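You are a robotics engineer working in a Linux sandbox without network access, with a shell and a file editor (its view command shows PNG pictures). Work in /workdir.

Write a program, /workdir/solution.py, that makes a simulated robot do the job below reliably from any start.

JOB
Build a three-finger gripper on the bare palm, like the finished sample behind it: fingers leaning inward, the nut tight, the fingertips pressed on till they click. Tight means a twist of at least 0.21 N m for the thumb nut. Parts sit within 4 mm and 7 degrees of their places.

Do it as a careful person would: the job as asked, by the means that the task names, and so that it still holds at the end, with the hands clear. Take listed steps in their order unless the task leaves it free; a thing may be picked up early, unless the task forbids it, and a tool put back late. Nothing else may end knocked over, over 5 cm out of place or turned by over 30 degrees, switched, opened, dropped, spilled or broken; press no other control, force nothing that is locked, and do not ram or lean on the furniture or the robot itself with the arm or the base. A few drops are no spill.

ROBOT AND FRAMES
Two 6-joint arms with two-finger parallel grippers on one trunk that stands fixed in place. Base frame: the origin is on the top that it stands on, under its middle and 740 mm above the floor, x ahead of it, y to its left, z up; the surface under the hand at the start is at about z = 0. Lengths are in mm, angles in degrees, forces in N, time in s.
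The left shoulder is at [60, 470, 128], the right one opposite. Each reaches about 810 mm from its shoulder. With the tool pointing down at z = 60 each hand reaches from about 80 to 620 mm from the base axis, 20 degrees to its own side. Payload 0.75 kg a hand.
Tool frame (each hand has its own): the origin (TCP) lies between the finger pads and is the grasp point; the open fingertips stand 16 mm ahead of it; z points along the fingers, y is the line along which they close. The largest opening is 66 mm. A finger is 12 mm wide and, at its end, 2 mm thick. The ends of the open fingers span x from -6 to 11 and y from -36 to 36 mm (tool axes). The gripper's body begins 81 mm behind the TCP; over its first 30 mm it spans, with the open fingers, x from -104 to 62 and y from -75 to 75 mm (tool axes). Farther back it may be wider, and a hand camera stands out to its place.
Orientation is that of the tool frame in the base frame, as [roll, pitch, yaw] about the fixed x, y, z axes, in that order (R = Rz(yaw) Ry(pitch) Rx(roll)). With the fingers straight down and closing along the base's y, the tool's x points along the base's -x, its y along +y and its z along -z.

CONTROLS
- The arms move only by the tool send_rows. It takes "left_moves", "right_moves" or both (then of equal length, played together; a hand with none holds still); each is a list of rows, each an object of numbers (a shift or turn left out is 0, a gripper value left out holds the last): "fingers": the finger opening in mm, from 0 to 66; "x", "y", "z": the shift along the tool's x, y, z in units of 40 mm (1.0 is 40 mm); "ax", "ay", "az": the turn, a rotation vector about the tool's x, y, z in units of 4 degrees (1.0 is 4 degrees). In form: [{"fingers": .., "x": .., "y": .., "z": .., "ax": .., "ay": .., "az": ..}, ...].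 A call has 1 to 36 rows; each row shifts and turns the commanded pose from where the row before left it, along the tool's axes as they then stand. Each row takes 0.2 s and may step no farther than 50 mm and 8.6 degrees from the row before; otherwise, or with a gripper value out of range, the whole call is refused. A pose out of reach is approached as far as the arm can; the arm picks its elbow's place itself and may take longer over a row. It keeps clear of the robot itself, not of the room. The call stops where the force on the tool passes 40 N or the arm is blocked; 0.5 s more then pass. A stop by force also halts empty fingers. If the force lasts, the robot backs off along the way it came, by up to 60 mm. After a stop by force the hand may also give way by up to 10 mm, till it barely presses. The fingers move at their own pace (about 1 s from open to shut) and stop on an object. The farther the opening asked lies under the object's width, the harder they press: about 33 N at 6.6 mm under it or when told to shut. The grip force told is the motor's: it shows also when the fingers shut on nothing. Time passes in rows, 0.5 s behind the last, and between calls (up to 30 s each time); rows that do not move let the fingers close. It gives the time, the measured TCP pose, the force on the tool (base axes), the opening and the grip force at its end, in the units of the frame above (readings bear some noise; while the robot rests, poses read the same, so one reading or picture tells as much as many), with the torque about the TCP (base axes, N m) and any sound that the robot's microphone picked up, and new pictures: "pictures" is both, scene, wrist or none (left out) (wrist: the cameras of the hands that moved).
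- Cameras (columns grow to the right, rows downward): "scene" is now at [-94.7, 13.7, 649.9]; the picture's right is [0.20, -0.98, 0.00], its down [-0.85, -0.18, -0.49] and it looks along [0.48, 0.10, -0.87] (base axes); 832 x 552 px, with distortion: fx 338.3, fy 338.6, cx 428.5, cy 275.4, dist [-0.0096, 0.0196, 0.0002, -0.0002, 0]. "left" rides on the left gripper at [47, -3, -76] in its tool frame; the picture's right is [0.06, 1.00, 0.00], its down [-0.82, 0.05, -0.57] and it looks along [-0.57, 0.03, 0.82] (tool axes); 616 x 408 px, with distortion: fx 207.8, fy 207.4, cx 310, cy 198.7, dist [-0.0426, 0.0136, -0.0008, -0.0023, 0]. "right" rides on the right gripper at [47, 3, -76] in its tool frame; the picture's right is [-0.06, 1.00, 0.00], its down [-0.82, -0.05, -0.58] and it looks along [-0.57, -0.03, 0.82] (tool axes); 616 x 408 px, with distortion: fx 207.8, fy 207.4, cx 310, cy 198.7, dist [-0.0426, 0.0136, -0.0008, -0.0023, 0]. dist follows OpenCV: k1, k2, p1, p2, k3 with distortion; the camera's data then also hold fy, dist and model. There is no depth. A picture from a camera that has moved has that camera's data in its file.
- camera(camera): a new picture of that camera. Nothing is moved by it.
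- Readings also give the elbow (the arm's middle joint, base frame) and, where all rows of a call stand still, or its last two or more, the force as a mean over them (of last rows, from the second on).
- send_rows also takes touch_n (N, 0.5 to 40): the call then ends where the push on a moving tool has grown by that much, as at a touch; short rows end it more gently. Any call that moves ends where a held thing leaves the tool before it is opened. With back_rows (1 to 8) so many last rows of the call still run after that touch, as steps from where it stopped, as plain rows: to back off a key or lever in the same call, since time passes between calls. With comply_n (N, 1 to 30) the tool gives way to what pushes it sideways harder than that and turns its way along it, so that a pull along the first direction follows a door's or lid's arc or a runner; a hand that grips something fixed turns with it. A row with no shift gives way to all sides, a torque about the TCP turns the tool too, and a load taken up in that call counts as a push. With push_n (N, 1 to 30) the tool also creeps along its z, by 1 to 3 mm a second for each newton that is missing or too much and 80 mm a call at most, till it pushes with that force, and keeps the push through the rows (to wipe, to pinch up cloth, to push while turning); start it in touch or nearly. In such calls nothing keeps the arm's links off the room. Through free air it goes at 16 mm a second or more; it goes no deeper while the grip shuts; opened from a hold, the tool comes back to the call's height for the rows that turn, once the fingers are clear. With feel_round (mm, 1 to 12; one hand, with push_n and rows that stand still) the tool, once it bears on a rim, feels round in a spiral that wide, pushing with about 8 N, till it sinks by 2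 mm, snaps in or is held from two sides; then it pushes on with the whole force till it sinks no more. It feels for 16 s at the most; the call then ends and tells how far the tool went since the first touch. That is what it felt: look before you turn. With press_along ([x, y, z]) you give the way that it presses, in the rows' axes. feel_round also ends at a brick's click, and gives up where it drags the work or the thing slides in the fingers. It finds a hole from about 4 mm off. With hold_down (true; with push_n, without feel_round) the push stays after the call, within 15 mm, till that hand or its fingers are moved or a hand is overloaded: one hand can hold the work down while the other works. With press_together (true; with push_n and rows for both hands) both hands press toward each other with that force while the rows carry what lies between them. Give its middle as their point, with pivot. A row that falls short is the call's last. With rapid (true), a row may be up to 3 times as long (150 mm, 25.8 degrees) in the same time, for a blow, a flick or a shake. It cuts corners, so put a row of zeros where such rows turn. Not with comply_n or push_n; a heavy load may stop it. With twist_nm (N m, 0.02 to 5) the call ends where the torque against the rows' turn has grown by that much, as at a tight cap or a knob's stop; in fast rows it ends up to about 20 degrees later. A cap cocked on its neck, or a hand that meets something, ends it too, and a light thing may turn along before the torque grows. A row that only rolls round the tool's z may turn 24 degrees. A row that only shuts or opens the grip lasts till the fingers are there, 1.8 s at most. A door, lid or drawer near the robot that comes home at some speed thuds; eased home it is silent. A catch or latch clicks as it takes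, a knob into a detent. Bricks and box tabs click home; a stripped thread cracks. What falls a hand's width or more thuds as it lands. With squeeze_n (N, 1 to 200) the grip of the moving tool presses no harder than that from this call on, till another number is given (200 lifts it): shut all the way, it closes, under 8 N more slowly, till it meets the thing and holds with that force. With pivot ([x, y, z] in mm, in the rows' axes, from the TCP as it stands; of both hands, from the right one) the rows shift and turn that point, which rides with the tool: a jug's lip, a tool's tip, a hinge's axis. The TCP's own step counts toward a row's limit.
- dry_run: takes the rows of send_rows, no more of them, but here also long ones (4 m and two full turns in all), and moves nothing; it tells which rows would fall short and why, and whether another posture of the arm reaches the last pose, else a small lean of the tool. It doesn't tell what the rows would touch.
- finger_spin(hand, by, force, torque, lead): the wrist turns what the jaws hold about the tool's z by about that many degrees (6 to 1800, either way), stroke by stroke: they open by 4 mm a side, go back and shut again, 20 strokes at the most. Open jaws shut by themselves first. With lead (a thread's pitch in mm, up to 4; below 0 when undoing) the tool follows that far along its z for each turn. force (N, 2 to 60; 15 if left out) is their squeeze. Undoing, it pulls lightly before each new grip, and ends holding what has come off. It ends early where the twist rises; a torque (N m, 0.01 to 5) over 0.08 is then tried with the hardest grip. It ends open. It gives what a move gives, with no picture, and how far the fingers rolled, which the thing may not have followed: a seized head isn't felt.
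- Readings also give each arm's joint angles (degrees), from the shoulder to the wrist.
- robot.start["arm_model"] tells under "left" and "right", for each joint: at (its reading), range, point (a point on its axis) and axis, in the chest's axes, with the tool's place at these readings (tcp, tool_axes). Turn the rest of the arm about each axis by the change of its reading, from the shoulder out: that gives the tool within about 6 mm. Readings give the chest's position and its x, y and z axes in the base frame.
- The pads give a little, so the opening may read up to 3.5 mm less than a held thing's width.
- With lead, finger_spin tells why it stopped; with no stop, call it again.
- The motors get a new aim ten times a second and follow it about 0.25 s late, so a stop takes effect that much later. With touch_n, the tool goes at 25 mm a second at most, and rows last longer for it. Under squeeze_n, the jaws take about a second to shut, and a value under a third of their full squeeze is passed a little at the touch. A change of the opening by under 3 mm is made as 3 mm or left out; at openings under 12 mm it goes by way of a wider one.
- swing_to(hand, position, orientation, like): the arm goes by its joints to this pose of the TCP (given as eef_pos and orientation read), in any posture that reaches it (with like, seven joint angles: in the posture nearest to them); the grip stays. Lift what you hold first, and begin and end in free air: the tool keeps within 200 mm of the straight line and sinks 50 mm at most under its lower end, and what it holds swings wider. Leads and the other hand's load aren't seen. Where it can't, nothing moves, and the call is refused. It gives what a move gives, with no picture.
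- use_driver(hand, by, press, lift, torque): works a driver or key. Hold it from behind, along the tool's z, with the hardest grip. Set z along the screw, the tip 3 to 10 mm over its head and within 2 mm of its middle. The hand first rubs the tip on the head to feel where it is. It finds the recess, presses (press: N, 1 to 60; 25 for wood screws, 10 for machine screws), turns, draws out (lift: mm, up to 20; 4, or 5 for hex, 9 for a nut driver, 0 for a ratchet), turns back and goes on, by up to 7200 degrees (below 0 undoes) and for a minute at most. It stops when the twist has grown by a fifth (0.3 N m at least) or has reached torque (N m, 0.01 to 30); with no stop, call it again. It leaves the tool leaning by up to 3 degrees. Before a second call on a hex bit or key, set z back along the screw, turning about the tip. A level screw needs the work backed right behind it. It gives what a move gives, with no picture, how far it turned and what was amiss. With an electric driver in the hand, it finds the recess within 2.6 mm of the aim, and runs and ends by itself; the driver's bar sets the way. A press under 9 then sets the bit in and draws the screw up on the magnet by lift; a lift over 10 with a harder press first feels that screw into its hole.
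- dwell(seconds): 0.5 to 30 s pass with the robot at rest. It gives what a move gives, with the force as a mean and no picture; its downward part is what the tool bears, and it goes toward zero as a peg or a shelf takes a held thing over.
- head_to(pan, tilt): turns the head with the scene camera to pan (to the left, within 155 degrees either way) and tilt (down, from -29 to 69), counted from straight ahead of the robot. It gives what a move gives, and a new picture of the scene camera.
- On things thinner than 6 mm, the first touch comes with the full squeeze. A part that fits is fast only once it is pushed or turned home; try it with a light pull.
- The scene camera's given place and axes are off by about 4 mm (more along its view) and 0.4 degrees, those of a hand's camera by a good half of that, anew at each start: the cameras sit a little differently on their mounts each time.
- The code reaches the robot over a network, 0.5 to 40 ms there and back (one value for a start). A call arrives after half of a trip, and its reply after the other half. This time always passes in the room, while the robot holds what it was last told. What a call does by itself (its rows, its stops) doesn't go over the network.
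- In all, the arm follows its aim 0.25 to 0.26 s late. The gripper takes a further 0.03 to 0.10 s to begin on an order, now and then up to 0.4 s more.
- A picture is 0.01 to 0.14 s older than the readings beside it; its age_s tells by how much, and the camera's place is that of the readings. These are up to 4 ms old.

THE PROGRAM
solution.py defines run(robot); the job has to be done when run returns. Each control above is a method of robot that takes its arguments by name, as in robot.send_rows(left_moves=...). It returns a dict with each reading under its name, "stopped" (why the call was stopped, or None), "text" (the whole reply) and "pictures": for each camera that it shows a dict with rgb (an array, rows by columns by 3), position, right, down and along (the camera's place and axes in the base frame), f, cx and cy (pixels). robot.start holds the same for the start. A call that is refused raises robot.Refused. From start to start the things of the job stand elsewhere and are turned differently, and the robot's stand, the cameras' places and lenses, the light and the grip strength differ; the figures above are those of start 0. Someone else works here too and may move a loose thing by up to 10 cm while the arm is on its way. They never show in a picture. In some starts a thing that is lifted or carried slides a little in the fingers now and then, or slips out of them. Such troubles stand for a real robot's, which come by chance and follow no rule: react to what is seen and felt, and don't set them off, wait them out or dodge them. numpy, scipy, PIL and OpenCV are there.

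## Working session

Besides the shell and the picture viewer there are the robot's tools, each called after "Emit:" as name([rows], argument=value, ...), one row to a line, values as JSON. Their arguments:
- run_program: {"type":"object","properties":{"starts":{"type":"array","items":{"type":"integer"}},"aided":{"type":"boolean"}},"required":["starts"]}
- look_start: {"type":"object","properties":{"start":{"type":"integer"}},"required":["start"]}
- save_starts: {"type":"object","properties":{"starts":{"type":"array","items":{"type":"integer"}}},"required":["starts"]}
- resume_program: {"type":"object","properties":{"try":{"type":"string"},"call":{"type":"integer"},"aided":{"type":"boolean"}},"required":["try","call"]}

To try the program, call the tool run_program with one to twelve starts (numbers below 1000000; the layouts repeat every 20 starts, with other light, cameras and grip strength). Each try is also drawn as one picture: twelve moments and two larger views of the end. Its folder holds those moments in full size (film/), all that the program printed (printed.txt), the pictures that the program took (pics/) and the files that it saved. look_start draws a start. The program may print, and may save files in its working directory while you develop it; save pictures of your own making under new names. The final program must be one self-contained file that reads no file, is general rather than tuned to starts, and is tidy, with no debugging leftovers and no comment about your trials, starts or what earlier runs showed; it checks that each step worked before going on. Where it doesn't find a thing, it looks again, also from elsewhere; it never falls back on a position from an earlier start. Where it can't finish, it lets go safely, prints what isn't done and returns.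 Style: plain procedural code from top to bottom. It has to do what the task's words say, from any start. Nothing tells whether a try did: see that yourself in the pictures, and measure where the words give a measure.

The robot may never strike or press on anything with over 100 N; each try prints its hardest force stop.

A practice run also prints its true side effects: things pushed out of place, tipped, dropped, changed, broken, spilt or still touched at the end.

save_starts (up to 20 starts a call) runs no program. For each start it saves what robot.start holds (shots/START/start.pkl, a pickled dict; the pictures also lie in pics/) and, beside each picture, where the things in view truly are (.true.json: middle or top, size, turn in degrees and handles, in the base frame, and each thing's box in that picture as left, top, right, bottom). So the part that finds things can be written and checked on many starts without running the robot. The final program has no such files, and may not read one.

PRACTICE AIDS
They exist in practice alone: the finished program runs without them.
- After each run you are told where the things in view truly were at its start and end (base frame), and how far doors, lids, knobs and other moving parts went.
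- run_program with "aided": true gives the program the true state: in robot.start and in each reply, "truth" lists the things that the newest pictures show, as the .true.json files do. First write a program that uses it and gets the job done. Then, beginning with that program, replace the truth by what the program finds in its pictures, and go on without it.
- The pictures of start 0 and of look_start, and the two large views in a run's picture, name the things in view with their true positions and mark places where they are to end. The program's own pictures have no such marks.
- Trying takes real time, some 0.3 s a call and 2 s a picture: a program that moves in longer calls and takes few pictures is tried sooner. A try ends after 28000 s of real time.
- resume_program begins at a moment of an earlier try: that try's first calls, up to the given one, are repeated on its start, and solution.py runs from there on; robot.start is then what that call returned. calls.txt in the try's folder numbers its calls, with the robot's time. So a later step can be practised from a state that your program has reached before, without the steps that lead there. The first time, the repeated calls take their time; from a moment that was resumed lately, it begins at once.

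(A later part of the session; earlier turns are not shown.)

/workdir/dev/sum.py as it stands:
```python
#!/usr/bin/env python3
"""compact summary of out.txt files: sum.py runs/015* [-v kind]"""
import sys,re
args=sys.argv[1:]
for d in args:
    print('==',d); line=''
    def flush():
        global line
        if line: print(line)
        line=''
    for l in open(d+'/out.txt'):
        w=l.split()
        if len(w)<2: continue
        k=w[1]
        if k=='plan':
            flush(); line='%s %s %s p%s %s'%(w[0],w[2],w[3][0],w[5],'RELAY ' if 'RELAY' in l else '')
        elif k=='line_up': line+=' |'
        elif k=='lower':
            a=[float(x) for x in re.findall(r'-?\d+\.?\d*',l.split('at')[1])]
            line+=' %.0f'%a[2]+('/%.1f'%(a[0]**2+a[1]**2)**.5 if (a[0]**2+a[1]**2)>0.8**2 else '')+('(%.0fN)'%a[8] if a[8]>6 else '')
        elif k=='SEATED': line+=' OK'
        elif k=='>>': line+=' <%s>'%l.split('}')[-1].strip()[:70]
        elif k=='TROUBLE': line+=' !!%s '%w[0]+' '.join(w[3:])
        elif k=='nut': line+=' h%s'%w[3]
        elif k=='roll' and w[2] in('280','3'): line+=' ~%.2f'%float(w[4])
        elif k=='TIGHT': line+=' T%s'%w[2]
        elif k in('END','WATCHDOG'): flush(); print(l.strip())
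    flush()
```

Emit:
run_program(starts=[101,103,104,105,107,108,109,110,111,112,113,115])

```text
start 101: the program ran to its end; ended at 319 s after 204 calls; force stops 0; side effects: none; picture: runs/017_start101/film.png
truly, at the start (base frame, mm): gripper palm middle [241.0, -91.0, 48.0], turned 120.0 degrees; clamp plate middle [455.0, -58.0, 11.0], turned -71.0 degrees; knuckle middle [344.0, 163.0, 19.0], turned -106.0 degrees; gripper finger middle [334.0, -241.0, 55.0], turned -69.0 degrees; knuckle middle [433.0, 30.0, 19.0], turned 96.0 degrees; gripper finger middle [354.0, -293.0, 55.0], turned -69.0 degrees; knuckle middle [91.0, 102.0, 19.0], turned 15.0 degrees; gripper finger middle [373.0, -344.0, 55.0], turned -69.0 degrees; thumb nut middle [396.0, 145.0, 8.0], turned -7.0 degrees; rubber fingertip middle [176.0, -236.0, 14.0], turned -77.0 degrees; rubber fingertip middle [196.0, -346.0, 14.0], turned -103.0 degrees; rubber fingertip middle [133.0, -321.0, 14.0], turned -84.0 degrees; finger holder middle [355.0, -296.0, 12.0], turned -69.0 degrees; calculator middle [640.0, 440.0, 10.0], turned -91.0 degrees
truly, at the end (base frame, mm): gripper palm middle [241.0, -91.0, 48.0], turned 120.0 degrees; clamp plate middle [241.0, -92.0, 69.0], turned -56.0 degrees; knuckle middle [207.0, -111.0, 65.0], turned -150.0 degrees; gripper finger middle [334.0, -241.0, 55.0], turned -69.0 degrees; knuckle middle [242.0, -52.0, 65.0], turned 91.0 degrees; gripper finger middle [354.0, -293.0, 55.0], turned -69.0 degrees; knuckle middle [277.0, -111.0, 65.0], turned -30.0 degrees; gripper finger middle [373.0, -344.0, 55.0], turned -69.0 degrees; thumb nut middle [396.0, 145.0, 8.0], turned -7.0 degrees; rubber fingertip middle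 [176.0, -236.0, 14.0], turned -77.0 degrees; rubber fingertip middle [196.0, -346.0, 14.0], turned -103.0 degrees; rubber fingertip middle [133.0, -321.0, 14.0], turned -84.0 degrees; finger holder middle [355.0, -296.0, 12.0], turned -69.0 degrees; safety goggles middle [640.0, -640.0, 37.0], turned -77.0 degrees
Trouble: the plate does not sit in its seat
Trouble: no loose plate is in sight
Trouble: no loose plate is in sight
Trouble: no loose plate is in sight
Trouble: no loose plate is in sight
Trouble: no loose plate is in sight
Trouble: no loose plate is in sight
Trouble: no loose plate is in sight
Trouble: no loose plate is in sight
Trouble: no loose plate is in sight
Trouble: no loose plate is in sight
Trouble: no loose plate is in sight
Trouble: no loose plate is in sight

start 103: the program ran to its end; ended at 278 s after 179 calls; force stops 0; side effects: none; picture: runs/017_start103/film.png
truly, at the start (base frame, mm): gripper palm middle [278.0, -44.0, 48.0], turned 151.0 degrees; clamp plate middle [305.0, 119.0, 11.0], turned -151.0 degrees; knuckle middle [432.0, 97.0, 19.0], turned 28.0 degrees; gripper finger middle [390.0, -191.0, 55.0], turned -76.0 degrees; knuckle middle [444.0, 19.0, 19.0], turned 25.0 degrees; gripper finger middle [403.0, -245.0, 55.0], turned -76.0 degrees; knuckle middle [341.0, 335.0, 19.0], turned -72.0 degrees; gripper finger middle [416.0, -298.0, 55.0], turned -76.0 degrees; thumb nut middle [213.0, 122.0, 8.0], turned 84.0 degrees; rubber fingertip middle [142.0, -103.0, 14.0], turned -67.0 degrees; rubber fingertip middle [274.0, -207.0, 14.0], turned -107.0 degrees; rubber fingertip middle [104.0, -301.0, 14.0], turned -65.0 degrees; finger holder middle [404.0, -248.0, 12.0], turned -76.0 degrees
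truly, at the end (base frame, mm): gripper palm middle [278.0, -44.0, 48.0], turned 151.0 degrees; clamp plate middle [278.0, -43.0, 69.0], turned -149.0 degrees; knuckle middle [257.0, -10.0, 65.0], turned 121.0 degrees; gripper finger middle [390.0, -191.0, 55.0], turned -76.0 degrees; knuckle middle [318.0, -43.0, 65.0], turned 1.0 degrees; gripper finger middle [403.0, -245.0, 55.0], turned -76.0 degrees; knuckle middle [259.0, -79.0, 65.0], turned -119.0 degrees; gripper finger middle [416.0, -298.0, 55.0], turned -76.0 degrees; thumb nut middle [213.0, 122.0, 8.0], turned 84.0 degrees; rubber fingertip middle [142.0, -103.0, 14.0], turned -67.0 degrees; rubber fingertip middle [274.0, -207.0, 14.0], turned -107.0 degrees; rubber fingertip middle [104.0, -301.0, 14.0], turned -65.0 degrees; safety goggles middle [590.0, -540.0, 37.0], turned -77.0 degrees; finger holder middle [404.0, -248.0, 12.0], turned -76.0 degrees; calculator middle [590.0, 540.0, 10.0], turned -91.0 degrees
Trouble: the plate does not sit in its seat
Trouble: no grasp brings the plate to its place
Trouble: no grasp brings the plate to its place
Trouble: no grasp brings the plate to its place
Trouble: no grasp brings the plate to its place
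Trouble: no grasp brings the plate to its place
Trouble: no grasp brings the plate to its place
Trouble: no grasp brings the plate to its place
Trouble: no grasp brings the plate to its place
Trouble: no grasp brings the plate to its place
Trouble: no grasp brings the plate to its place
Trouble: no grasp brings the plate to its place
Trouble: no grasp brings the plate to its place

start 104: the program ran to its end; ended at 309 s after 201 calls; force stops 0; side effects: none; picture: runs/017_start104/film.png
truly, at the start (base frame, mm): gripper palm middle [162.0, -58.0, 48.0], turned -171.0 degrees; clamp plate middle [387.0, -45.0, 11.0], turned 26.0 degrees; knuckle middle [298.0, -136.0, 19.0], turned -172.0 degrees; gripper finger middle [363.0, -229.0, 55.0], turned -112.0 degrees; knuckle middle [118.0, 220.0, 19.0], turned 83.0 degrees; gripper finger middle [342.0, -280.0, 55.0], turned -112.0 degrees; knuckle middle [357.0, 229.0, 19.0], turned -2.0 degrees; gripper finger middle [321.0, -331.0, 55.0], turned -112.0 degrees; thumb nut middle [264.0, 116.0, 8.0], turned -85.0 degrees; rubber fingertip middle [32.0, -103.0, 14.0], turned -10.0 degrees; rubber fingertip middle [100.0, -181.0, 14.0], turned -1.0 degrees; rubber fingertip middle [90.0, -241.0, 14.0], turned -127.0 degrees; finger holder middle [341.0, -283.0, 12.0], turned -112.0 degrees
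truly, at the end (base frame, mm): gripper palm middle [162.0, -58.0, 48.0], turned -171.0 degrees; clamp plate middle [162.0, -58.0, 69.0], turned 35.0 degrees; knuckle middle [124.0, -44.0, 65.0], turned 159.0 degrees; gripper finger middle [363.0, -229.0, 55.0], turned -112.0 degrees; knuckle middle [167.0, -98.0, 65.0], turned -81.0 degrees; gripper finger middle [342.0, -280.0, 55.0], turned -112.0 degrees; knuckle middle [193.0, -33.0, 65.0], turned 39.0 degrees; gripper finger middle [321.0, -331.0, 55.0], turned -112.0 degrees; thumb nut middle [264.0, 116.0, 8.0], turned -85.0 degrees; rubber fingertip middle [32.0, -103.0, 14.0], turned -10.0 degrees; rubber fingertip middle [100.0, -181.0, 14.0], turned -1.0 degrees; rubber fingertip middle [90.0, -241.0, 14.0], turned -127.0 degrees; finger holder middle [341.0, -283.0, 12.0], turned -112.0 degrees; safety goggles middle [540.0, -590.0, 37.0], turned -77.0 degrees; calculator middle [540.0, 490.0, 10.0], turned -91.0 degrees
Trouble: the plate does not sit in its seat
Trouble: no grasp brings the plate to its place
Trouble: no grasp brings the plate to its place
Trouble: no grasp brings the plate to its place
Trouble: no grasp brings the plate to its place
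Trouble: no grasp brings the plate to its place
Trouble: no grasp brings the plate to its place
Trouble: no grasp brings the plate to its place
Trouble: no grasp brings the plate to its place
Trouble: no grasp brings the plate to its place
Trouble: no grasp brings the plate to its place
Trouble: no grasp brings the plate to its place
Trouble: no grasp brings the plate to its place

start 105: the program ran to its end; ended at 368 s after 230 calls; force stops 0; side effects: none; picture: runs/017_start105/film.png
truly, at the start (base frame, mm): gripper palm middle [349.0, -89.0, 48.0], turned -71.0 degrees; clamp plate middle [391.0, 120.0, 11.0], turned 6.0 degrees; knuckle middle [432.0, 230.0, 19.0], turned -119.0 degrees; gripper finger middle [378.0, -247.0, 55.0], turned -88.0 degrees; knuckle middle [245.0, 48.0, 19.0], turned 120.0 degrees; gripper finger middle [381.0, -302.0, 55.0], turned -88.0 degrees; knuckle middle [496.0, 236.0, 19.0], turned 135.0 degrees; gripper finger middle [383.0, -357.0, 55.0], turned -88.0 degrees; thumb nut middle [465.0, 160.0, 8.0], turned -75.0 degrees; rubber fingertip middle [156.0, -156.0, 14.0], turned -112.0 degrees; rubber fingertip middle [147.0, -215.0, 14.0], turned 132.0 degrees; rubber fingertip middle [154.0, -301.0, 14.0], turned -78.0 degrees; finger holder middle [381.0, -305.0, 12.0], turned -88.0 degrees
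truly, at the end (base frame, mm): gripper palm middle [349.0, -89.0, 48.0], turned -72.0 degrees; clamp plate middle [349.0, -88.0, 69.0], turned -46.0 degrees; knuckle middle [340.0, -128.0, 65.0], turned -102.0 degrees; gripper finger middle [378.0, -247.0, 55.0], turned -88.0 degrees; knuckle middle [320.0, -62.0, 65.0], turned 138.0 degrees; gripper finger middle [381.0, -302.0, 55.0], turned -88.0 degrees; knuckle middle [387.0, -77.0, 65.0], turned 18.0 degrees; gripper finger middle [383.0, -357.0, 55.0], turned -88.0 degrees; thumb nut middle [465.0, 160.0, 8.0], turned -75.0 degrees; rubber fingertip middle [156.0, -156.0, 14.0], turned -112.0 degrees; rubber fingertip middle [147.0, -215.0, 14.0], turned 132.0 degrees; rubber fingertip middle [154.0, -301.0, 14.0], turned -78.0 degrees; finger holder middle [381.0, -305.0, 12.0], turned -88.0 degrees; safety goggles middle [640.0, -590.0, 37.0], turned -77.0 degrees
Trouble: the plate does not sit in its seat
Trouble: no loose plate is in sight
Trouble: no loose plate is in sight
Trouble: no loose plate is in sight
Trouble: no loose plate is in sight
Trouble: no loose plate is in sight
Trouble: no loose plate is in sight
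Trouble: no loose plate is in sight
Trouble: no loose plate is in sight
Trouble: no loose plate is in sight
Trouble: no loose plate is in sight
Trouble: no loose plate is in sight
Trouble: no loose plate is in sight

start 107: the program ran to its end; ended at 304 s after 185 calls; force stops 0; side effects: none; picture: runs/017_start107/film.png
truly, at the start (base frame, mm): gripper palm middle [159.0, 70.0, 48.0], turned -92.0 degrees; clamp plate middle [258.0, -69.0, 11.0], turned 177.0 degrees; knuckle middle [155.0, 206.0, 19.0], turned -42.0 degrees; gripper finger middle [280.0, -178.0, 55.0], turned -73.0 degrees; knuckle middle [86.0, -64.0, 19.0], turned -140.0 degrees; gripper finger middle [296.0, -231.0, 55.0], turned -73.0 degrees; knuckle middle [20.0, 108.0, 19.0], turned -56.0 degrees; gripper finger middle [312.0, -283.0, 55.0], turned -73.0 degrees; thumb nut middle [311.0, 275.0, 8.0], turned -27.0 degrees; rubber fingertip middle [96.0, -172.0, 14.0], turned -90.0 degrees; rubber fingertip middle [194.0, -201.0, 14.0], turned 102.0 degrees; rubber fingertip middle [175.0, -284.0, 14.0], turned -106.0 degrees; finger holder middle [297.0, -234.0, 12.0], turned -73.0 degrees
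truly, at the end (base frame, mm): gripper palm middle [159.0, 70.0, 48.0], turned -92.0 degrees; clamp plate middle [158.0, 70.0, 69.0], turned 176.0 degrees; knuckle middle [137.0, 36.0, 65.0], turned -122.0 degrees; gripper finger middle [280.0, -178.0, 55.0], turned -73.0 degrees; knuckle middle [140.0, 105.0, 65.0], turned 118.0 degrees; gripper finger middle [296.0, -231.0, 55.0], turned -73.0 degrees; knuckle middle [199.0, 69.0, 65.0], turned -2.0 degrees; gripper finger middle [312.0, -283.0, 55.0], turned -73.0 degrees; thumb nut middle [311.0, 275.0, 8.0], turned -27.0 degrees; rubber fingertip middle [96.0, -172.0, 14.0], turned -90.0 degrees; rubber fingertip middle [194.0, -201.0, 14.0], turned 102.0 degrees; rubber fingertip middle [175.0, -284.0, 14.0], turned -106.0 degrees; safety goggles middle [490.0, -540.0, 37.0], turned -77.0 degrees; calculator middle [490.0, 540.0, 10.0], turned -91.0 degrees; finger holder middle [297.0, -234.0, 12.0], turned -73.0 degrees
Trouble: the plate does not sit in its seat
Trouble: no grasp brings the plate to its place
Trouble: no grasp brings the plate to its place
Trouble: no grasp brings the plate to its place
Trouble: no grasp brings the plate to its place
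Trouble: no grasp brings the plate to its place
Trouble: no grasp brings the plate to its place
Trouble: no grasp brings the plate to its place
Trouble: no grasp brings the plate to its place
Trouble: no grasp brings the plate to its place
Trouble: no grasp brings the plate to its place
Trouble: no grasp brings the plate to its place
Trouble: no grasp brings the plate to its place

start 108: the program ran to its end; ended at 283 s after 186 calls; force stops 0; side effects: none; picture: runs/017_start108/film.png
truly, at the start (base frame, mm): gripper palm middle [260.0, 52.0, 48.0], turned 80.0 degrees; clamp plate middle [298.0, 186.0, 11.0], turned -4.0 degrees; knuckle middle [193.0, 181.0, 19.0], turned 75.0 degrees; gripper finger middle [422.0, -73.0, 55.0], turned -87.0 degrees; knuckle middle [237.0, -83.0, 19.0], turned -100.0 degrees; gripper finger middle [424.0, -128.0, 55.0], turned -87.0 degrees; knuckle middle [215.0, 330.0, 19.0], turned -88.0 degrees; gripper finger middle [427.0, -182.0, 55.0], turned -87.0 degrees; thumb nut middle [281.0, 322.0, 8.0], turned -98.0 degrees; rubber fingertip middle [269.0, -161.0, 14.0], turned -110.0 degrees; rubber fingertip middle [322.0, -198.0, 14.0], turned -56.0 degrees; rubber fingertip middle [112.0, -166.0, 14.0], turned -81.0 degrees; finger holder middle [424.0, -131.0, 12.0], turned -87.0 degrees
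truly, at the end (base frame, mm): gripper palm middle [260.0, 52.0, 48.0], turned 80.0 degrees; clamp plate middle [260.0, 52.0, 69.0], turned 1.0 degrees; knuckle middle [286.0, 83.0, 65.0], turned 50.0 degrees; gripper finger middle [422.0, -73.0, 55.0], turned -87.0 degrees; knuckle middle [221.0, 60.0, 65.0], turned 170.0 degrees; gripper finger middle [424.0, -128.0, 55.0], turned -87.0 degrees; knuckle middle [274.0, 14.0, 65.0], turned -70.0 degrees; gripper finger middle [427.0, -182.0, 55.0], turned -87.0 degrees; thumb nut middle [281.0, 322.0, 8.0], turned -98.0 degrees; rubber fingertip middle [269.0, -161.0, 14.0], turned -110.0 degrees; rubber fingertip middle [322.0, -198.0, 14.0], turned -56.0 degrees; rubber fingertip middle [112.0, -166.0, 14.0], turned -81.0 degrees; safety goggles middle [590.0, -540.0, 37.0], turned -77.0 degrees; calculator middle [590.0, 540.0, 10.0], turned -91.0 degrees
Trouble: the plate does not sit in its seat
Trouble: no grasp brings the plate to its place
Trouble: no grasp brings the plate to its place
Trouble: no grasp brings the plate to its place
Trouble: no grasp brings the plate to its place
Trouble: no grasp brings the plate to its place
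Trouble: no grasp brings the plate to its place
Trouble: no grasp brings the plate to its place
Trouble: no grasp brings the plate to its place
Trouble: no grasp brings the plate to its place
Trouble: no grasp brings the plate to its place
Trouble: no grasp brings the plate to its place
Trouble: no grasp brings the plate to its place

start 109: the program ran to its end; ended at 296 s after 203 calls; force stops 0; side effects: none; picture: runs/017_start109/film.png
truly, at the start (base frame, mm): gripper palm middle [262.0, -126.0, 48.0], turned -122.0 degrees; clamp plate middle [154.0, 42.0, 11.0], turned 28.0 degrees; knuckle middle [281.0, 72.0, 19.0], turned -24.0 degrees; gripper finger middle [303.0, -279.0, 55.0], turned -78.0 degrees; knuckle middle [134.0, 166.0, 19.0], turned -142.0 degrees; gripper finger middle [315.0, -333.0, 55.0], turned -78.0 degrees; knuckle middle [341.0, 223.0, 19.0], turned -121.0 degrees; gripper finger middle [326.0, -387.0, 55.0], turned -78.0 degrees; thumb nut middle [323.0, 165.0, 8.0], turned -8.0 degrees; rubber fingertip middle [119.0, -144.0, 14.0], turned 158.0 degrees; rubber fingertip middle [220.0, -324.0, 14.0], turned -76.0 degrees; rubber fingertip middle [137.0, -284.0, 14.0], turned -85.0 degrees; finger holder middle [315.0, -336.0, 12.0], turned -78.0 degrees
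truly, at the end (base frame, mm): gripper palm middle [262.0, -126.0, 48.0], turned -122.0 degrees; clamp plate middle [262.0, -125.0, 69.0], turned 14.0 degrees; knuckle middle [296.0, -147.0, 65.0], turned -32.0 degrees; gripper finger middle [303.0, -279.0, 55.0], turned -78.0 degrees; knuckle middle [227.0, -145.0, 65.0], turned -151.0 degrees; gripper finger middle [315.0, -333.0, 55.0], turned -78.0 degrees; knuckle middle [264.0, -86.0, 65.0], turned 89.0 degrees; gripper finger middle [326.0, -387.0, 55.0], turned -78.0 degrees; thumb nut middle [323.0, 165.0, 8.0], turned -8.0 degrees; rubber fingertip middle [119.0, -144.0, 14.0], turned 158.0 degrees; rubber fingertip middle [220.0, -324.0, 14.0], turned -76.0 degrees; rubber fingertip middle [137.0, -284.0, 14.0], turned -85.0 degrees; finger holder middle [315.0, -336.0, 12.0], turned -78.0 degrees; safety goggles middle [590.0, -640.0, 37.0], turned -77.0 degrees; calculator middle [590.0, 440.0, 10.0], turned -91.0 degrees
Trouble: the plate does not sit in its seat
Trouble: no grasp brings the plate to its place
Trouble: no grasp brings the plate to its place
Trouble: no grasp brings the plate to its place
Trouble: no grasp brings the plate to its place
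Trouble: no grasp brings the plate to its place
Trouble: no grasp brings the plate to its place
Trouble: no grasp brings the plate to its place
Trouble: no grasp brings the plate to its place
Trouble: no grasp brings the plate to its place
Trouble: no grasp brings the plate to its place
Trouble: no grasp brings the plate to its place
Trouble: no grasp brings the plate to its place

start 110: the program ran to its end; ended at 340 s after 212 calls; force stops 0; side effects: none; picture: runs/017_start110/film.png
truly, at the start (base frame, mm): gripper palm middle [279.0, -46.0, 48.0], turned -45.0 degrees; clamp plate middle [229.0, 285.0, 11.0], turned 29.0 degrees; knuckle middle [404.0, -186.0, 19.0], turned 82.0 degrees; gripper finger middle [347.0, -291.0, 55.0], turned -89.0 degrees; knuckle middle [445.0, 59.0, 19.0], turned -100.0 degrees; gripper finger middle [348.0, -346.0, 55.0], turned -89.0 degrees; knuckle middle [283.0, 124.0, 19.0], turned 26.0 degrees; gripper finger middle [348.0, -401.0, 55.0], turned -89.0 degrees; thumb nut middle [452.0, 240.0, 8.0], turned 39.0 degrees; rubber fingertip middle [206.0, -264.0, 14.0], turned 174.0 degrees; rubber fingertip middle [147.0, -322.0, 14.0], turned -43.0 degrees; rubber fingertip middle [269.0, -314.0, 14.0], turned -151.0 degrees; finger holder middle [348.0, -350.0, 12.0], turned -89.0 degrees
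truly, at the end (base frame, mm): gripper palm middle [279.0, -46.0, 48.0], turned -45.0 degrees; clamp plate middle [279.0, -47.0, 69.0], turned -119.0 degrees; knuckle middle [241.0, -36.0, 65.0], turned 164.0 degrees; gripper finger middle [347.0, -291.0, 55.0], turned -89.0 degrees; knuckle middle [290.0, -85.0, 65.0], turned -76.0 degrees; gripper finger middle [348.0, -346.0, 55.0], turned -89.0 degrees; knuckle middle [307.0, -18.0, 65.0], turned 45.0 degrees; gripper finger middle [348.0, -401.0, 55.0], turned -89.0 degrees; thumb nut middle [452.0, 240.0, 8.0], turned 39.0 degrees; rubber fingertip middle [206.0, -264.0, 14.0], turned 174.0 degrees; rubber fingertip middle [147.0, -322.0, 14.0], turned -43.0 degrees; rubber fingertip middle [269.0, -314.0, 14.0], turned -151.0 degrees; finger holder middle [348.0, -350.0, 12.0], turned -89.0 degrees; safety goggles middle [640.0, -640.0, 37.0], turned -77.0 degrees
Trouble: the plate does not sit in its seat
Trouble: no loose plate is in sight
Trouble: no loose plate is in sight
Trouble: no loose plate is in sight
Trouble: no loose plate is in sight
Trouble: no loose plate is in sight
Trouble: no loose plate is in sight
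Trouble: no loose plate is in sight
Trouble: no loose plate is in sight
Trouble: no loose plate is in sight
Trouble: no loose plate is in sight
Trouble: no loose plate is in sight
Trouble: no loose plate is in sight

start 111: the program ran to its end; ended at 335 s after 213 calls; force stops 0; side effects: none; picture: runs/017_start111/film.png
truly, at the start (base frame, mm): gripper palm middle [342.0, -79.0, 48.0], turned -110.0 degrees; clamp plate middle [190.0, -24.0, 11.0], turned 31.0 degrees; knuckle middle [465.0, 77.0, 19.0], turned 17.0 degrees; gripper finger middle [365.0, -244.0, 55.0], turned -101.0 degrees; knuckle middle [187.0, 133.0, 19.0], turned 57.0 degrees; gripper finger middle [354.0, -298.0, 55.0], turned -101.0 degrees; knuckle middle [372.0, 176.0, 19.0], turned 145.0 degrees; gripper finger middle [343.0, -352.0, 55.0], turned -101.0 degrees; thumb nut middle [248.0, 94.0, 8.0], turned 92.0 degrees; rubber fingertip middle [192.0, -237.0, 14.0], turned -66.0 degrees; rubber fingertip middle [144.0, -217.0, 14.0], turned -58.0 degrees; rubber fingertip middle [231.0, -357.0, 14.0], turned -79.0 degrees; finger holder middle [353.0, -302.0, 12.0], turned -101.0 degrees
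truly, at the end (base frame, mm): gripper palm middle [342.0, -79.0, 48.0], turned -110.0 degrees; clamp plate middle [342.0, -79.0, 69.0], turned 26.0 degrees; knuckle middle [380.0, -92.0, 65.0], turned -20.0 degrees; gripper finger middle [365.0, -244.0, 55.0], turned -101.0 degrees; knuckle middle [311.0, -105.0, 65.0], turned -141.0 degrees; gripper finger middle [354.0, -298.0, 55.0], turned -101.0 degrees; knuckle middle [335.0, -40.0, 65.0], turned 101.0 degrees; gripper finger middle [343.0, -352.0, 55.0], turned -101.0 degrees; thumb nut middle [248.0, 94.0, 8.0], turned 92.0 degrees; rubber fingertip middle [192.0, -237.0, 14.0], turned -66.0 degrees; rubber fingertip middle [144.0, -217.0, 14.0], turned -58.0 degrees; rubber fingertip middle [231.0, -357.0, 14.0], turned -79.0 degrees; finger holder middle [353.0, -302.0, 12.0], turned -101.0 degrees; safety goggles middle [640.0, -590.0, 37.0], turned -77.0 degrees; calculator middle [640.0, 490.0, 10.0], turned -91.0 degrees
Trouble: the plate does not sit in its seat
Trouble: no loose plate is in sight
Trouble: no loose plate is in sight
Trouble: no loose plate is in sight
Trouble: no loose plate is in sight
Trouble: no grasp brings the plate to its place
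Trouble: no grasp brings the plate to its place
Trouble: no grasp brings the plate to its place
Trouble: no grasp brings the plate to its place
Trouble: no grasp brings the plate to its place
Trouble: no grasp brings the plate to its place
Trouble: no grasp brings the plate to its place
Trouble: no grasp brings the plate to its place

start 112: the program ran to its end; ended at 319 s after 209 calls; force stops 0; side effects: none; picture: runs/017_start112/film.png
truly, at the start (base frame, mm): gripper palm middle [275.0, -131.0, 48.0], turned -61.0 degrees; clamp plate middle [143.0, 47.0, 11.0], turned 1.0 degrees; knuckle middle [82.0, 150.0, 19.0], turned -108.0 degrees; gripper finger middle [398.0, -298.0, 55.0], turned -112.0 degrees; knuckle middle [398.0, 172.0, 19.0], turned 24.0 degrees; gripper finger middle [377.0, -349.0, 55.0], turned -112.0 degrees; knuckle middle [333.0, -3.0, 19.0], turned 171.0 degrees; gripper finger middle [357.0, -400.0, 55.0], turned -112.0 degrees; thumb nut middle [304.0, 261.0, 8.0], turned 90.0 degrees; rubber fingertip middle [261.0, -277.0, 14.0], turned -64.0 degrees; rubber fingertip middle [140.0, -272.0, 14.0], turned -116.0 degrees; rubber fingertip middle [180.0, -335.0, 14.0], turned -78.0 degrees; finger holder middle [376.0, -353.0, 12.0], turned -112.0 degrees; calculator middle [590.0, 440.0, 10.0], turned -91.0 degrees; safety goggles middle [590.0, -640.0, 37.0], turned -77.0 degrees
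truly, at the end (base frame, mm): gripper palm middle [275.0, -131.0, 48.0], turned -61.0 degrees; clamp plate middle [275.0, -130.0, 69.0], turned -15.0 degrees; knuckle middle [274.0, -171.0, 65.0], turned -92.0 degrees; gripper finger middle [398.0, -298.0, 55.0], turned -112.0 degrees; knuckle middle [310.0, -112.0, 65.0], turned 28.0 degrees; gripper finger middle [377.0, -349.0, 55.0], turned -112.0 degrees; knuckle middle [240.0, -110.0, 65.0], turned 149.0 degrees; gripper finger middle [357.0, -400.0, 55.0], turned -112.0 degrees; thumb nut middle [304.0, 261.0, 8.0], turned 90.0 degrees; rubber fingertip middle [261.0, -277.0, 14.0], turned -64.0 degrees; rubber fingertip middle [140.0, -272.0, 14.0], turned -116.0 degrees; rubber fingertip middle [180.0, -335.0, 14.0], turned -78.0 degrees; finger holder middle [376.0, -353.0, 12.0], turned -112.0 degrees; safety goggles middle [590.0, -640.0, 37.0], turned -77.0 degrees
Trouble: the plate does not sit in its seat
Trouble: no loose plate is in sight
Trouble: no loose plate is in sight
Trouble: no loose plate is in sight
Trouble: no loose plate is in sight
Trouble: no loose plate is in sight
Trouble: no loose plate is in sight
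Trouble: no loose plate is in sight
Trouble: no loose plate is in sight
Trouble: no loose plate is in sight
Trouble: no loose plate is in sight
Trouble: no loose plate is in sight
Trouble: no loose plate is in sight

start 113: the program ran to its end; ended at 280 s after 185 calls; force stops 0; side effects: none; picture: runs/017_start113/film.png
truly, at the start (base frame, mm): gripper palm middle [362.0, -106.0, 48.0], turned 160.0 degrees; clamp plate middle [49.0, 162.0, 11.0], turned 72.0 degrees; knuckle middle [184.0, -120.0, 19.0], turned -140.0 degrees; gripper finger middle [315.0, -247.0, 55.0], turned -73.0 degrees; knuckle middle [295.0, 117.0, 19.0], turned 112.0 degrees; gripper finger middle [332.0, -300.0, 55.0], turned -73.0 degrees; knuckle middle [169.0, 188.0, 19.0], turned 14.0 degrees; gripper finger middle [348.0, -352.0, 55.0], turned -73.0 degrees; thumb nut middle [371.0, 186.0, 8.0], turned -89.0 degrees; rubber fingertip middle [233.0, -227.0, 14.0], turned -77.0 degrees; rubber fingertip middle [127.0, -293.0, 14.0], turned -89.0 degrees; rubber fingertip middle [232.0, -290.0, 14.0], turned 0.0 degrees; finger holder middle [333.0, -303.0, 12.0], turned -73.0 degrees
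truly, at the end (base frame, mm): gripper palm middle [362.0, -106.0, 48.0], turned 160.0 degrees; clamp plate middle [361.0, -105.0, 69.0], turned 38.0 degrees; knuckle middle [348.0, -143.0, 65.0], turned -110.0 degrees; gripper finger middle [315.0, -247.0, 55.0], turned -73.0 degrees; knuckle middle [336.0, -76.0, 65.0], turned 131.0 degrees; gripper finger middle [332.0, -300.0, 55.0], turned -73.0 degrees; knuckle middle [401.0, -98.0, 65.0], turned 11.0 degrees; gripper finger middle [348.0, -352.0, 55.0], turned -73.0 degrees; thumb nut middle [371.0, 186.0, 8.0], turned -89.0 degrees; rubber fingertip middle [233.0, -227.0, 14.0], turned -77.0 degrees; rubber fingertip middle [127.0, -293.0, 14.0], turned -89.0 degrees; rubber fingertip middle [232.0, -290.0, 14.0], turned 0.0 degrees; finger holder middle [333.0, -303.0, 12.0], turned -73.0 degrees; safety goggles middle [590.0, -640.0, 37.0], turned -77.0 degrees; calculator middle [590.0, 440.0, 10.0], turned -91.0 degrees
Trouble: the plate does not sit in its seat
Trouble: no grasp brings the plate to its place
Trouble: no grasp brings the plate to its place
Trouble: no grasp brings the plate to its place
Trouble: no grasp brings the plate to its place
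Trouble: no grasp brings the plate to its place
Trouble: no grasp brings the plate to its place
Trouble: no grasp brings the plate to its place
Trouble: no grasp brings the plate to its place
Trouble: no grasp brings the plate to its place
Trouble: no grasp brings the plate to its place
Trouble: no grasp brings the plate to its place
Trouble: no grasp brings the plate to its place

start 115: the program ran to its end; ended at 306 s after 194 calls; force stops 0; side effects: none; picture: runs/017_start115/film.png
truly, at the start (base frame, mm): gripper palm middle [296.0, -32.0, 48.0], turned 37.0 degrees; clamp plate middle [62.0, 98.0, 11.0], turned -130.0 degrees; knuckle middle [245.0, 304.0, 19.0], turned 127.0 degrees; gripper finger middle [347.0, -202.0, 55.0], turned -52.0 degrees; knuckle middle [144.0, 96.0, 19.0], turned -16.0 degrees; gripper finger middle [381.0, -245.0, 55.0], turned -52.0 degrees; knuckle middle [302.0, 297.0, 19.0], turned 72.0 degrees; gripper finger middle [415.0, -289.0, 55.0], turned -52.0 degrees; thumb nut middle [283.0, 204.0, 8.0], turned 62.0 degrees; rubber fingertip middle [123.0, -78.0, 14.0], turned -82.0 degrees; rubber fingertip middle [274.0, -176.0, 14.0], turned -84.0 degrees; rubber fingertip middle [182.0, -204.0, 14.0], turned 95.0 degrees; finger holder middle [383.0, -248.0, 12.0], turned -52.0 degrees
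truly, at the end (base frame, mm): gripper palm middle [296.0, -32.0, 48.0], turned 37.0 degrees; clamp plate middle [296.0, -32.0, 69.0], turned -151.0 degrees; knuckle middle [272.0, 0.0, 65.0], turned 127.0 degrees; gripper finger middle [347.0, -202.0, 55.0], turned -52.0 degrees; knuckle middle [336.0, -26.0, 65.0], turned 7.0 degrees; gripper finger middle [381.0, -245.0, 55.0], turned -52.0 degrees; knuckle middle [281.0, -69.0, 65.0], turned -113.0 degrees; gripper finger middle [415.0, -289.0, 55.0], turned -52.0 degrees; thumb nut middle [283.0, 204.0, 8.0], turned 62.0 degrees; rubber fingertip middle [123.0, -78.0, 14.0], turned -82.0 degrees; rubber fingertip middle [274.0, -176.0, 14.0], turned -84.0 degrees; rubber fingertip middle [182.0, -204.0, 14.0], turned 95.0 degrees; finger holder middle [383.0, -248.0, 12.0], turned -52.0 degrees; safety goggles middle [590.0, -540.0, 37.0], turned -77.0 degrees; calculator middle [590.0, 540.0, 10.0], turned -91.0 degrees
Trouble: the plate does not sit in its seat
Trouble: no grasp brings the plate to its place
Trouble: no grasp brings the plate to its place
Trouble: no grasp brings the plate to its place
Trouble: no grasp brings the plate to its place
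Trouble: no grasp brings the plate to its place
Trouble: no grasp brings the plate to its place
Trouble: no grasp brings the plate to its place
Trouble: no grasp brings the plate to its place
Trouble: no grasp brings the plate to its place
Trouble: no grasp brings the plate to its place
Trouble: no grasp brings the plate to its place
Trouble: no grasp brings the plate to its place
```

```bash
cd /workdir; grep -h seatfit runs/017_*/out.txt | sed 's/  */ /g' | cut -c1-100 | sort -k3,3 -k5,5n | awk 'NR<=8 || /plate/'; python3 dev/sum.py runs/017_* | sed 's/ !![0-9]* \(plan\|carry_one\).*//' | grep -E "==|\|.*\||RELAY|pick|back|<" | cut -c1-260
```

```text
109 seatfit knuckle share 0.65 cover 0.77 [-0.68 0.16 2.51 0.55 0.49 -0.47] True
120 seatfit knuckle share 0.73 cover 0.79 [ 0.32 0.13 -0.79 0.07 0.72 -0.02] True
 89 seatfit knuckle share 0.78 cover 0.81 [ 0.56 -0.33 1.49 -0.26 0.17 -0. ] True
 86 seatfit knuckle share 0.79 cover 0.72 [-0.27 -0.07 0.31 0.19 -0.01 -0.14] True
110 seatfit knuckle share 0.80 cover 0.81 [ 0.37 -0.31 1.32 -0.19 0.23 -0.13] True
 84 seatfit knuckle share 0.81 cover 0.79 [-0.77 -0.96 0.99 0.11 1.01 0.04] True
 56 seatfit knuckle share 0.82 cover 0.88 [-0.41 0.48 1.98 -0.04 0.37 0.09] True
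132 seatfit knuckle share 0.82 cover 0.86 [-1.12 -0.82 2.17 -0.31 1.89 0.22] True
162 seatfit plate share 0.72 cover 0.00 [ 0.16 0.24 0.34 -1.51 -0.39 -0.01] False
138 seatfit plate share 0.77 cover 0.00 [-0.11 0.87 0.49 -1.02 -0.09 0.01] False
150 seatfit plate share 0.80 cover 0.00 [-0.74 -0.17 0.9 0.49 0.37 0. ] False
141 seatfit plate share 0.82 cover 0.00 [ 0.83 0.46 0.91 0.55 0.15 -0.01] False
136 seatfit plate share 0.83 cover 0.00 [-0.52 0.32 0.99 -0.17 -0.47 0. ] False
144 seatfit plate share 0.83 cover 0.00 [-0.5 -0.11 1.01 0.04 0.22 -0. ] False
157 seatfit plate share 0.85 cover 0.00 [ 0.69 0.47 1.29 -0.32 -0.39 -0.01] False
139 seatfit plate share 0.86 cover 0.00 [-0.77 0.05 1.45 -0.07 0.53 -0.01] False
141 seatfit plate share 0.88 cover 0.00 [-0.02 0.61 1.05 -0.11 -0.59 0. ] False
155 seatfit plate share 0.88 cover 0.00 [ 0.22 0.54 1.07 -0.28 -0.6 -0.02] False
160 seatfit plate share 0.91 cover 0.00 [ 0.56 0.38 0.99 0.32 -0.34 0.01] False
142 seatfit plate share 0.92 cover 0.00 [-0.11 -0.88 0.2 -0.62 -0.1 0.01] False
== runs/017_start101
== runs/017_start103
== runs/017_start104
27 knuckle r p0  | 26 19 14 12/1.1(14N) 12/1.1(12N) 12/1.1(13N) 12/1.1(10N) | 25 19 14 9 3 0(19N) OK
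== runs/017_start105
86 knuckle l p0 RELAY 
== runs/017_start107
== runs/017_start108
== runs/017_start109
88 knuckle r p30  | 20 16/1.6 14/1.8 13/1.2 13/1.3(10N) 13/1.2(10N) 13/1.1(9N) | 22 19/1.1 14/2.1 13/1.2(8N) 13/1.1(9N) 11/1.0 6 2/0.9(7N) OK
== runs/017_start110
== runs/017_start111
85 knuckle l p15 RELAY 
== runs/017_start112
== runs/017_start113
== runs/017_start115
```

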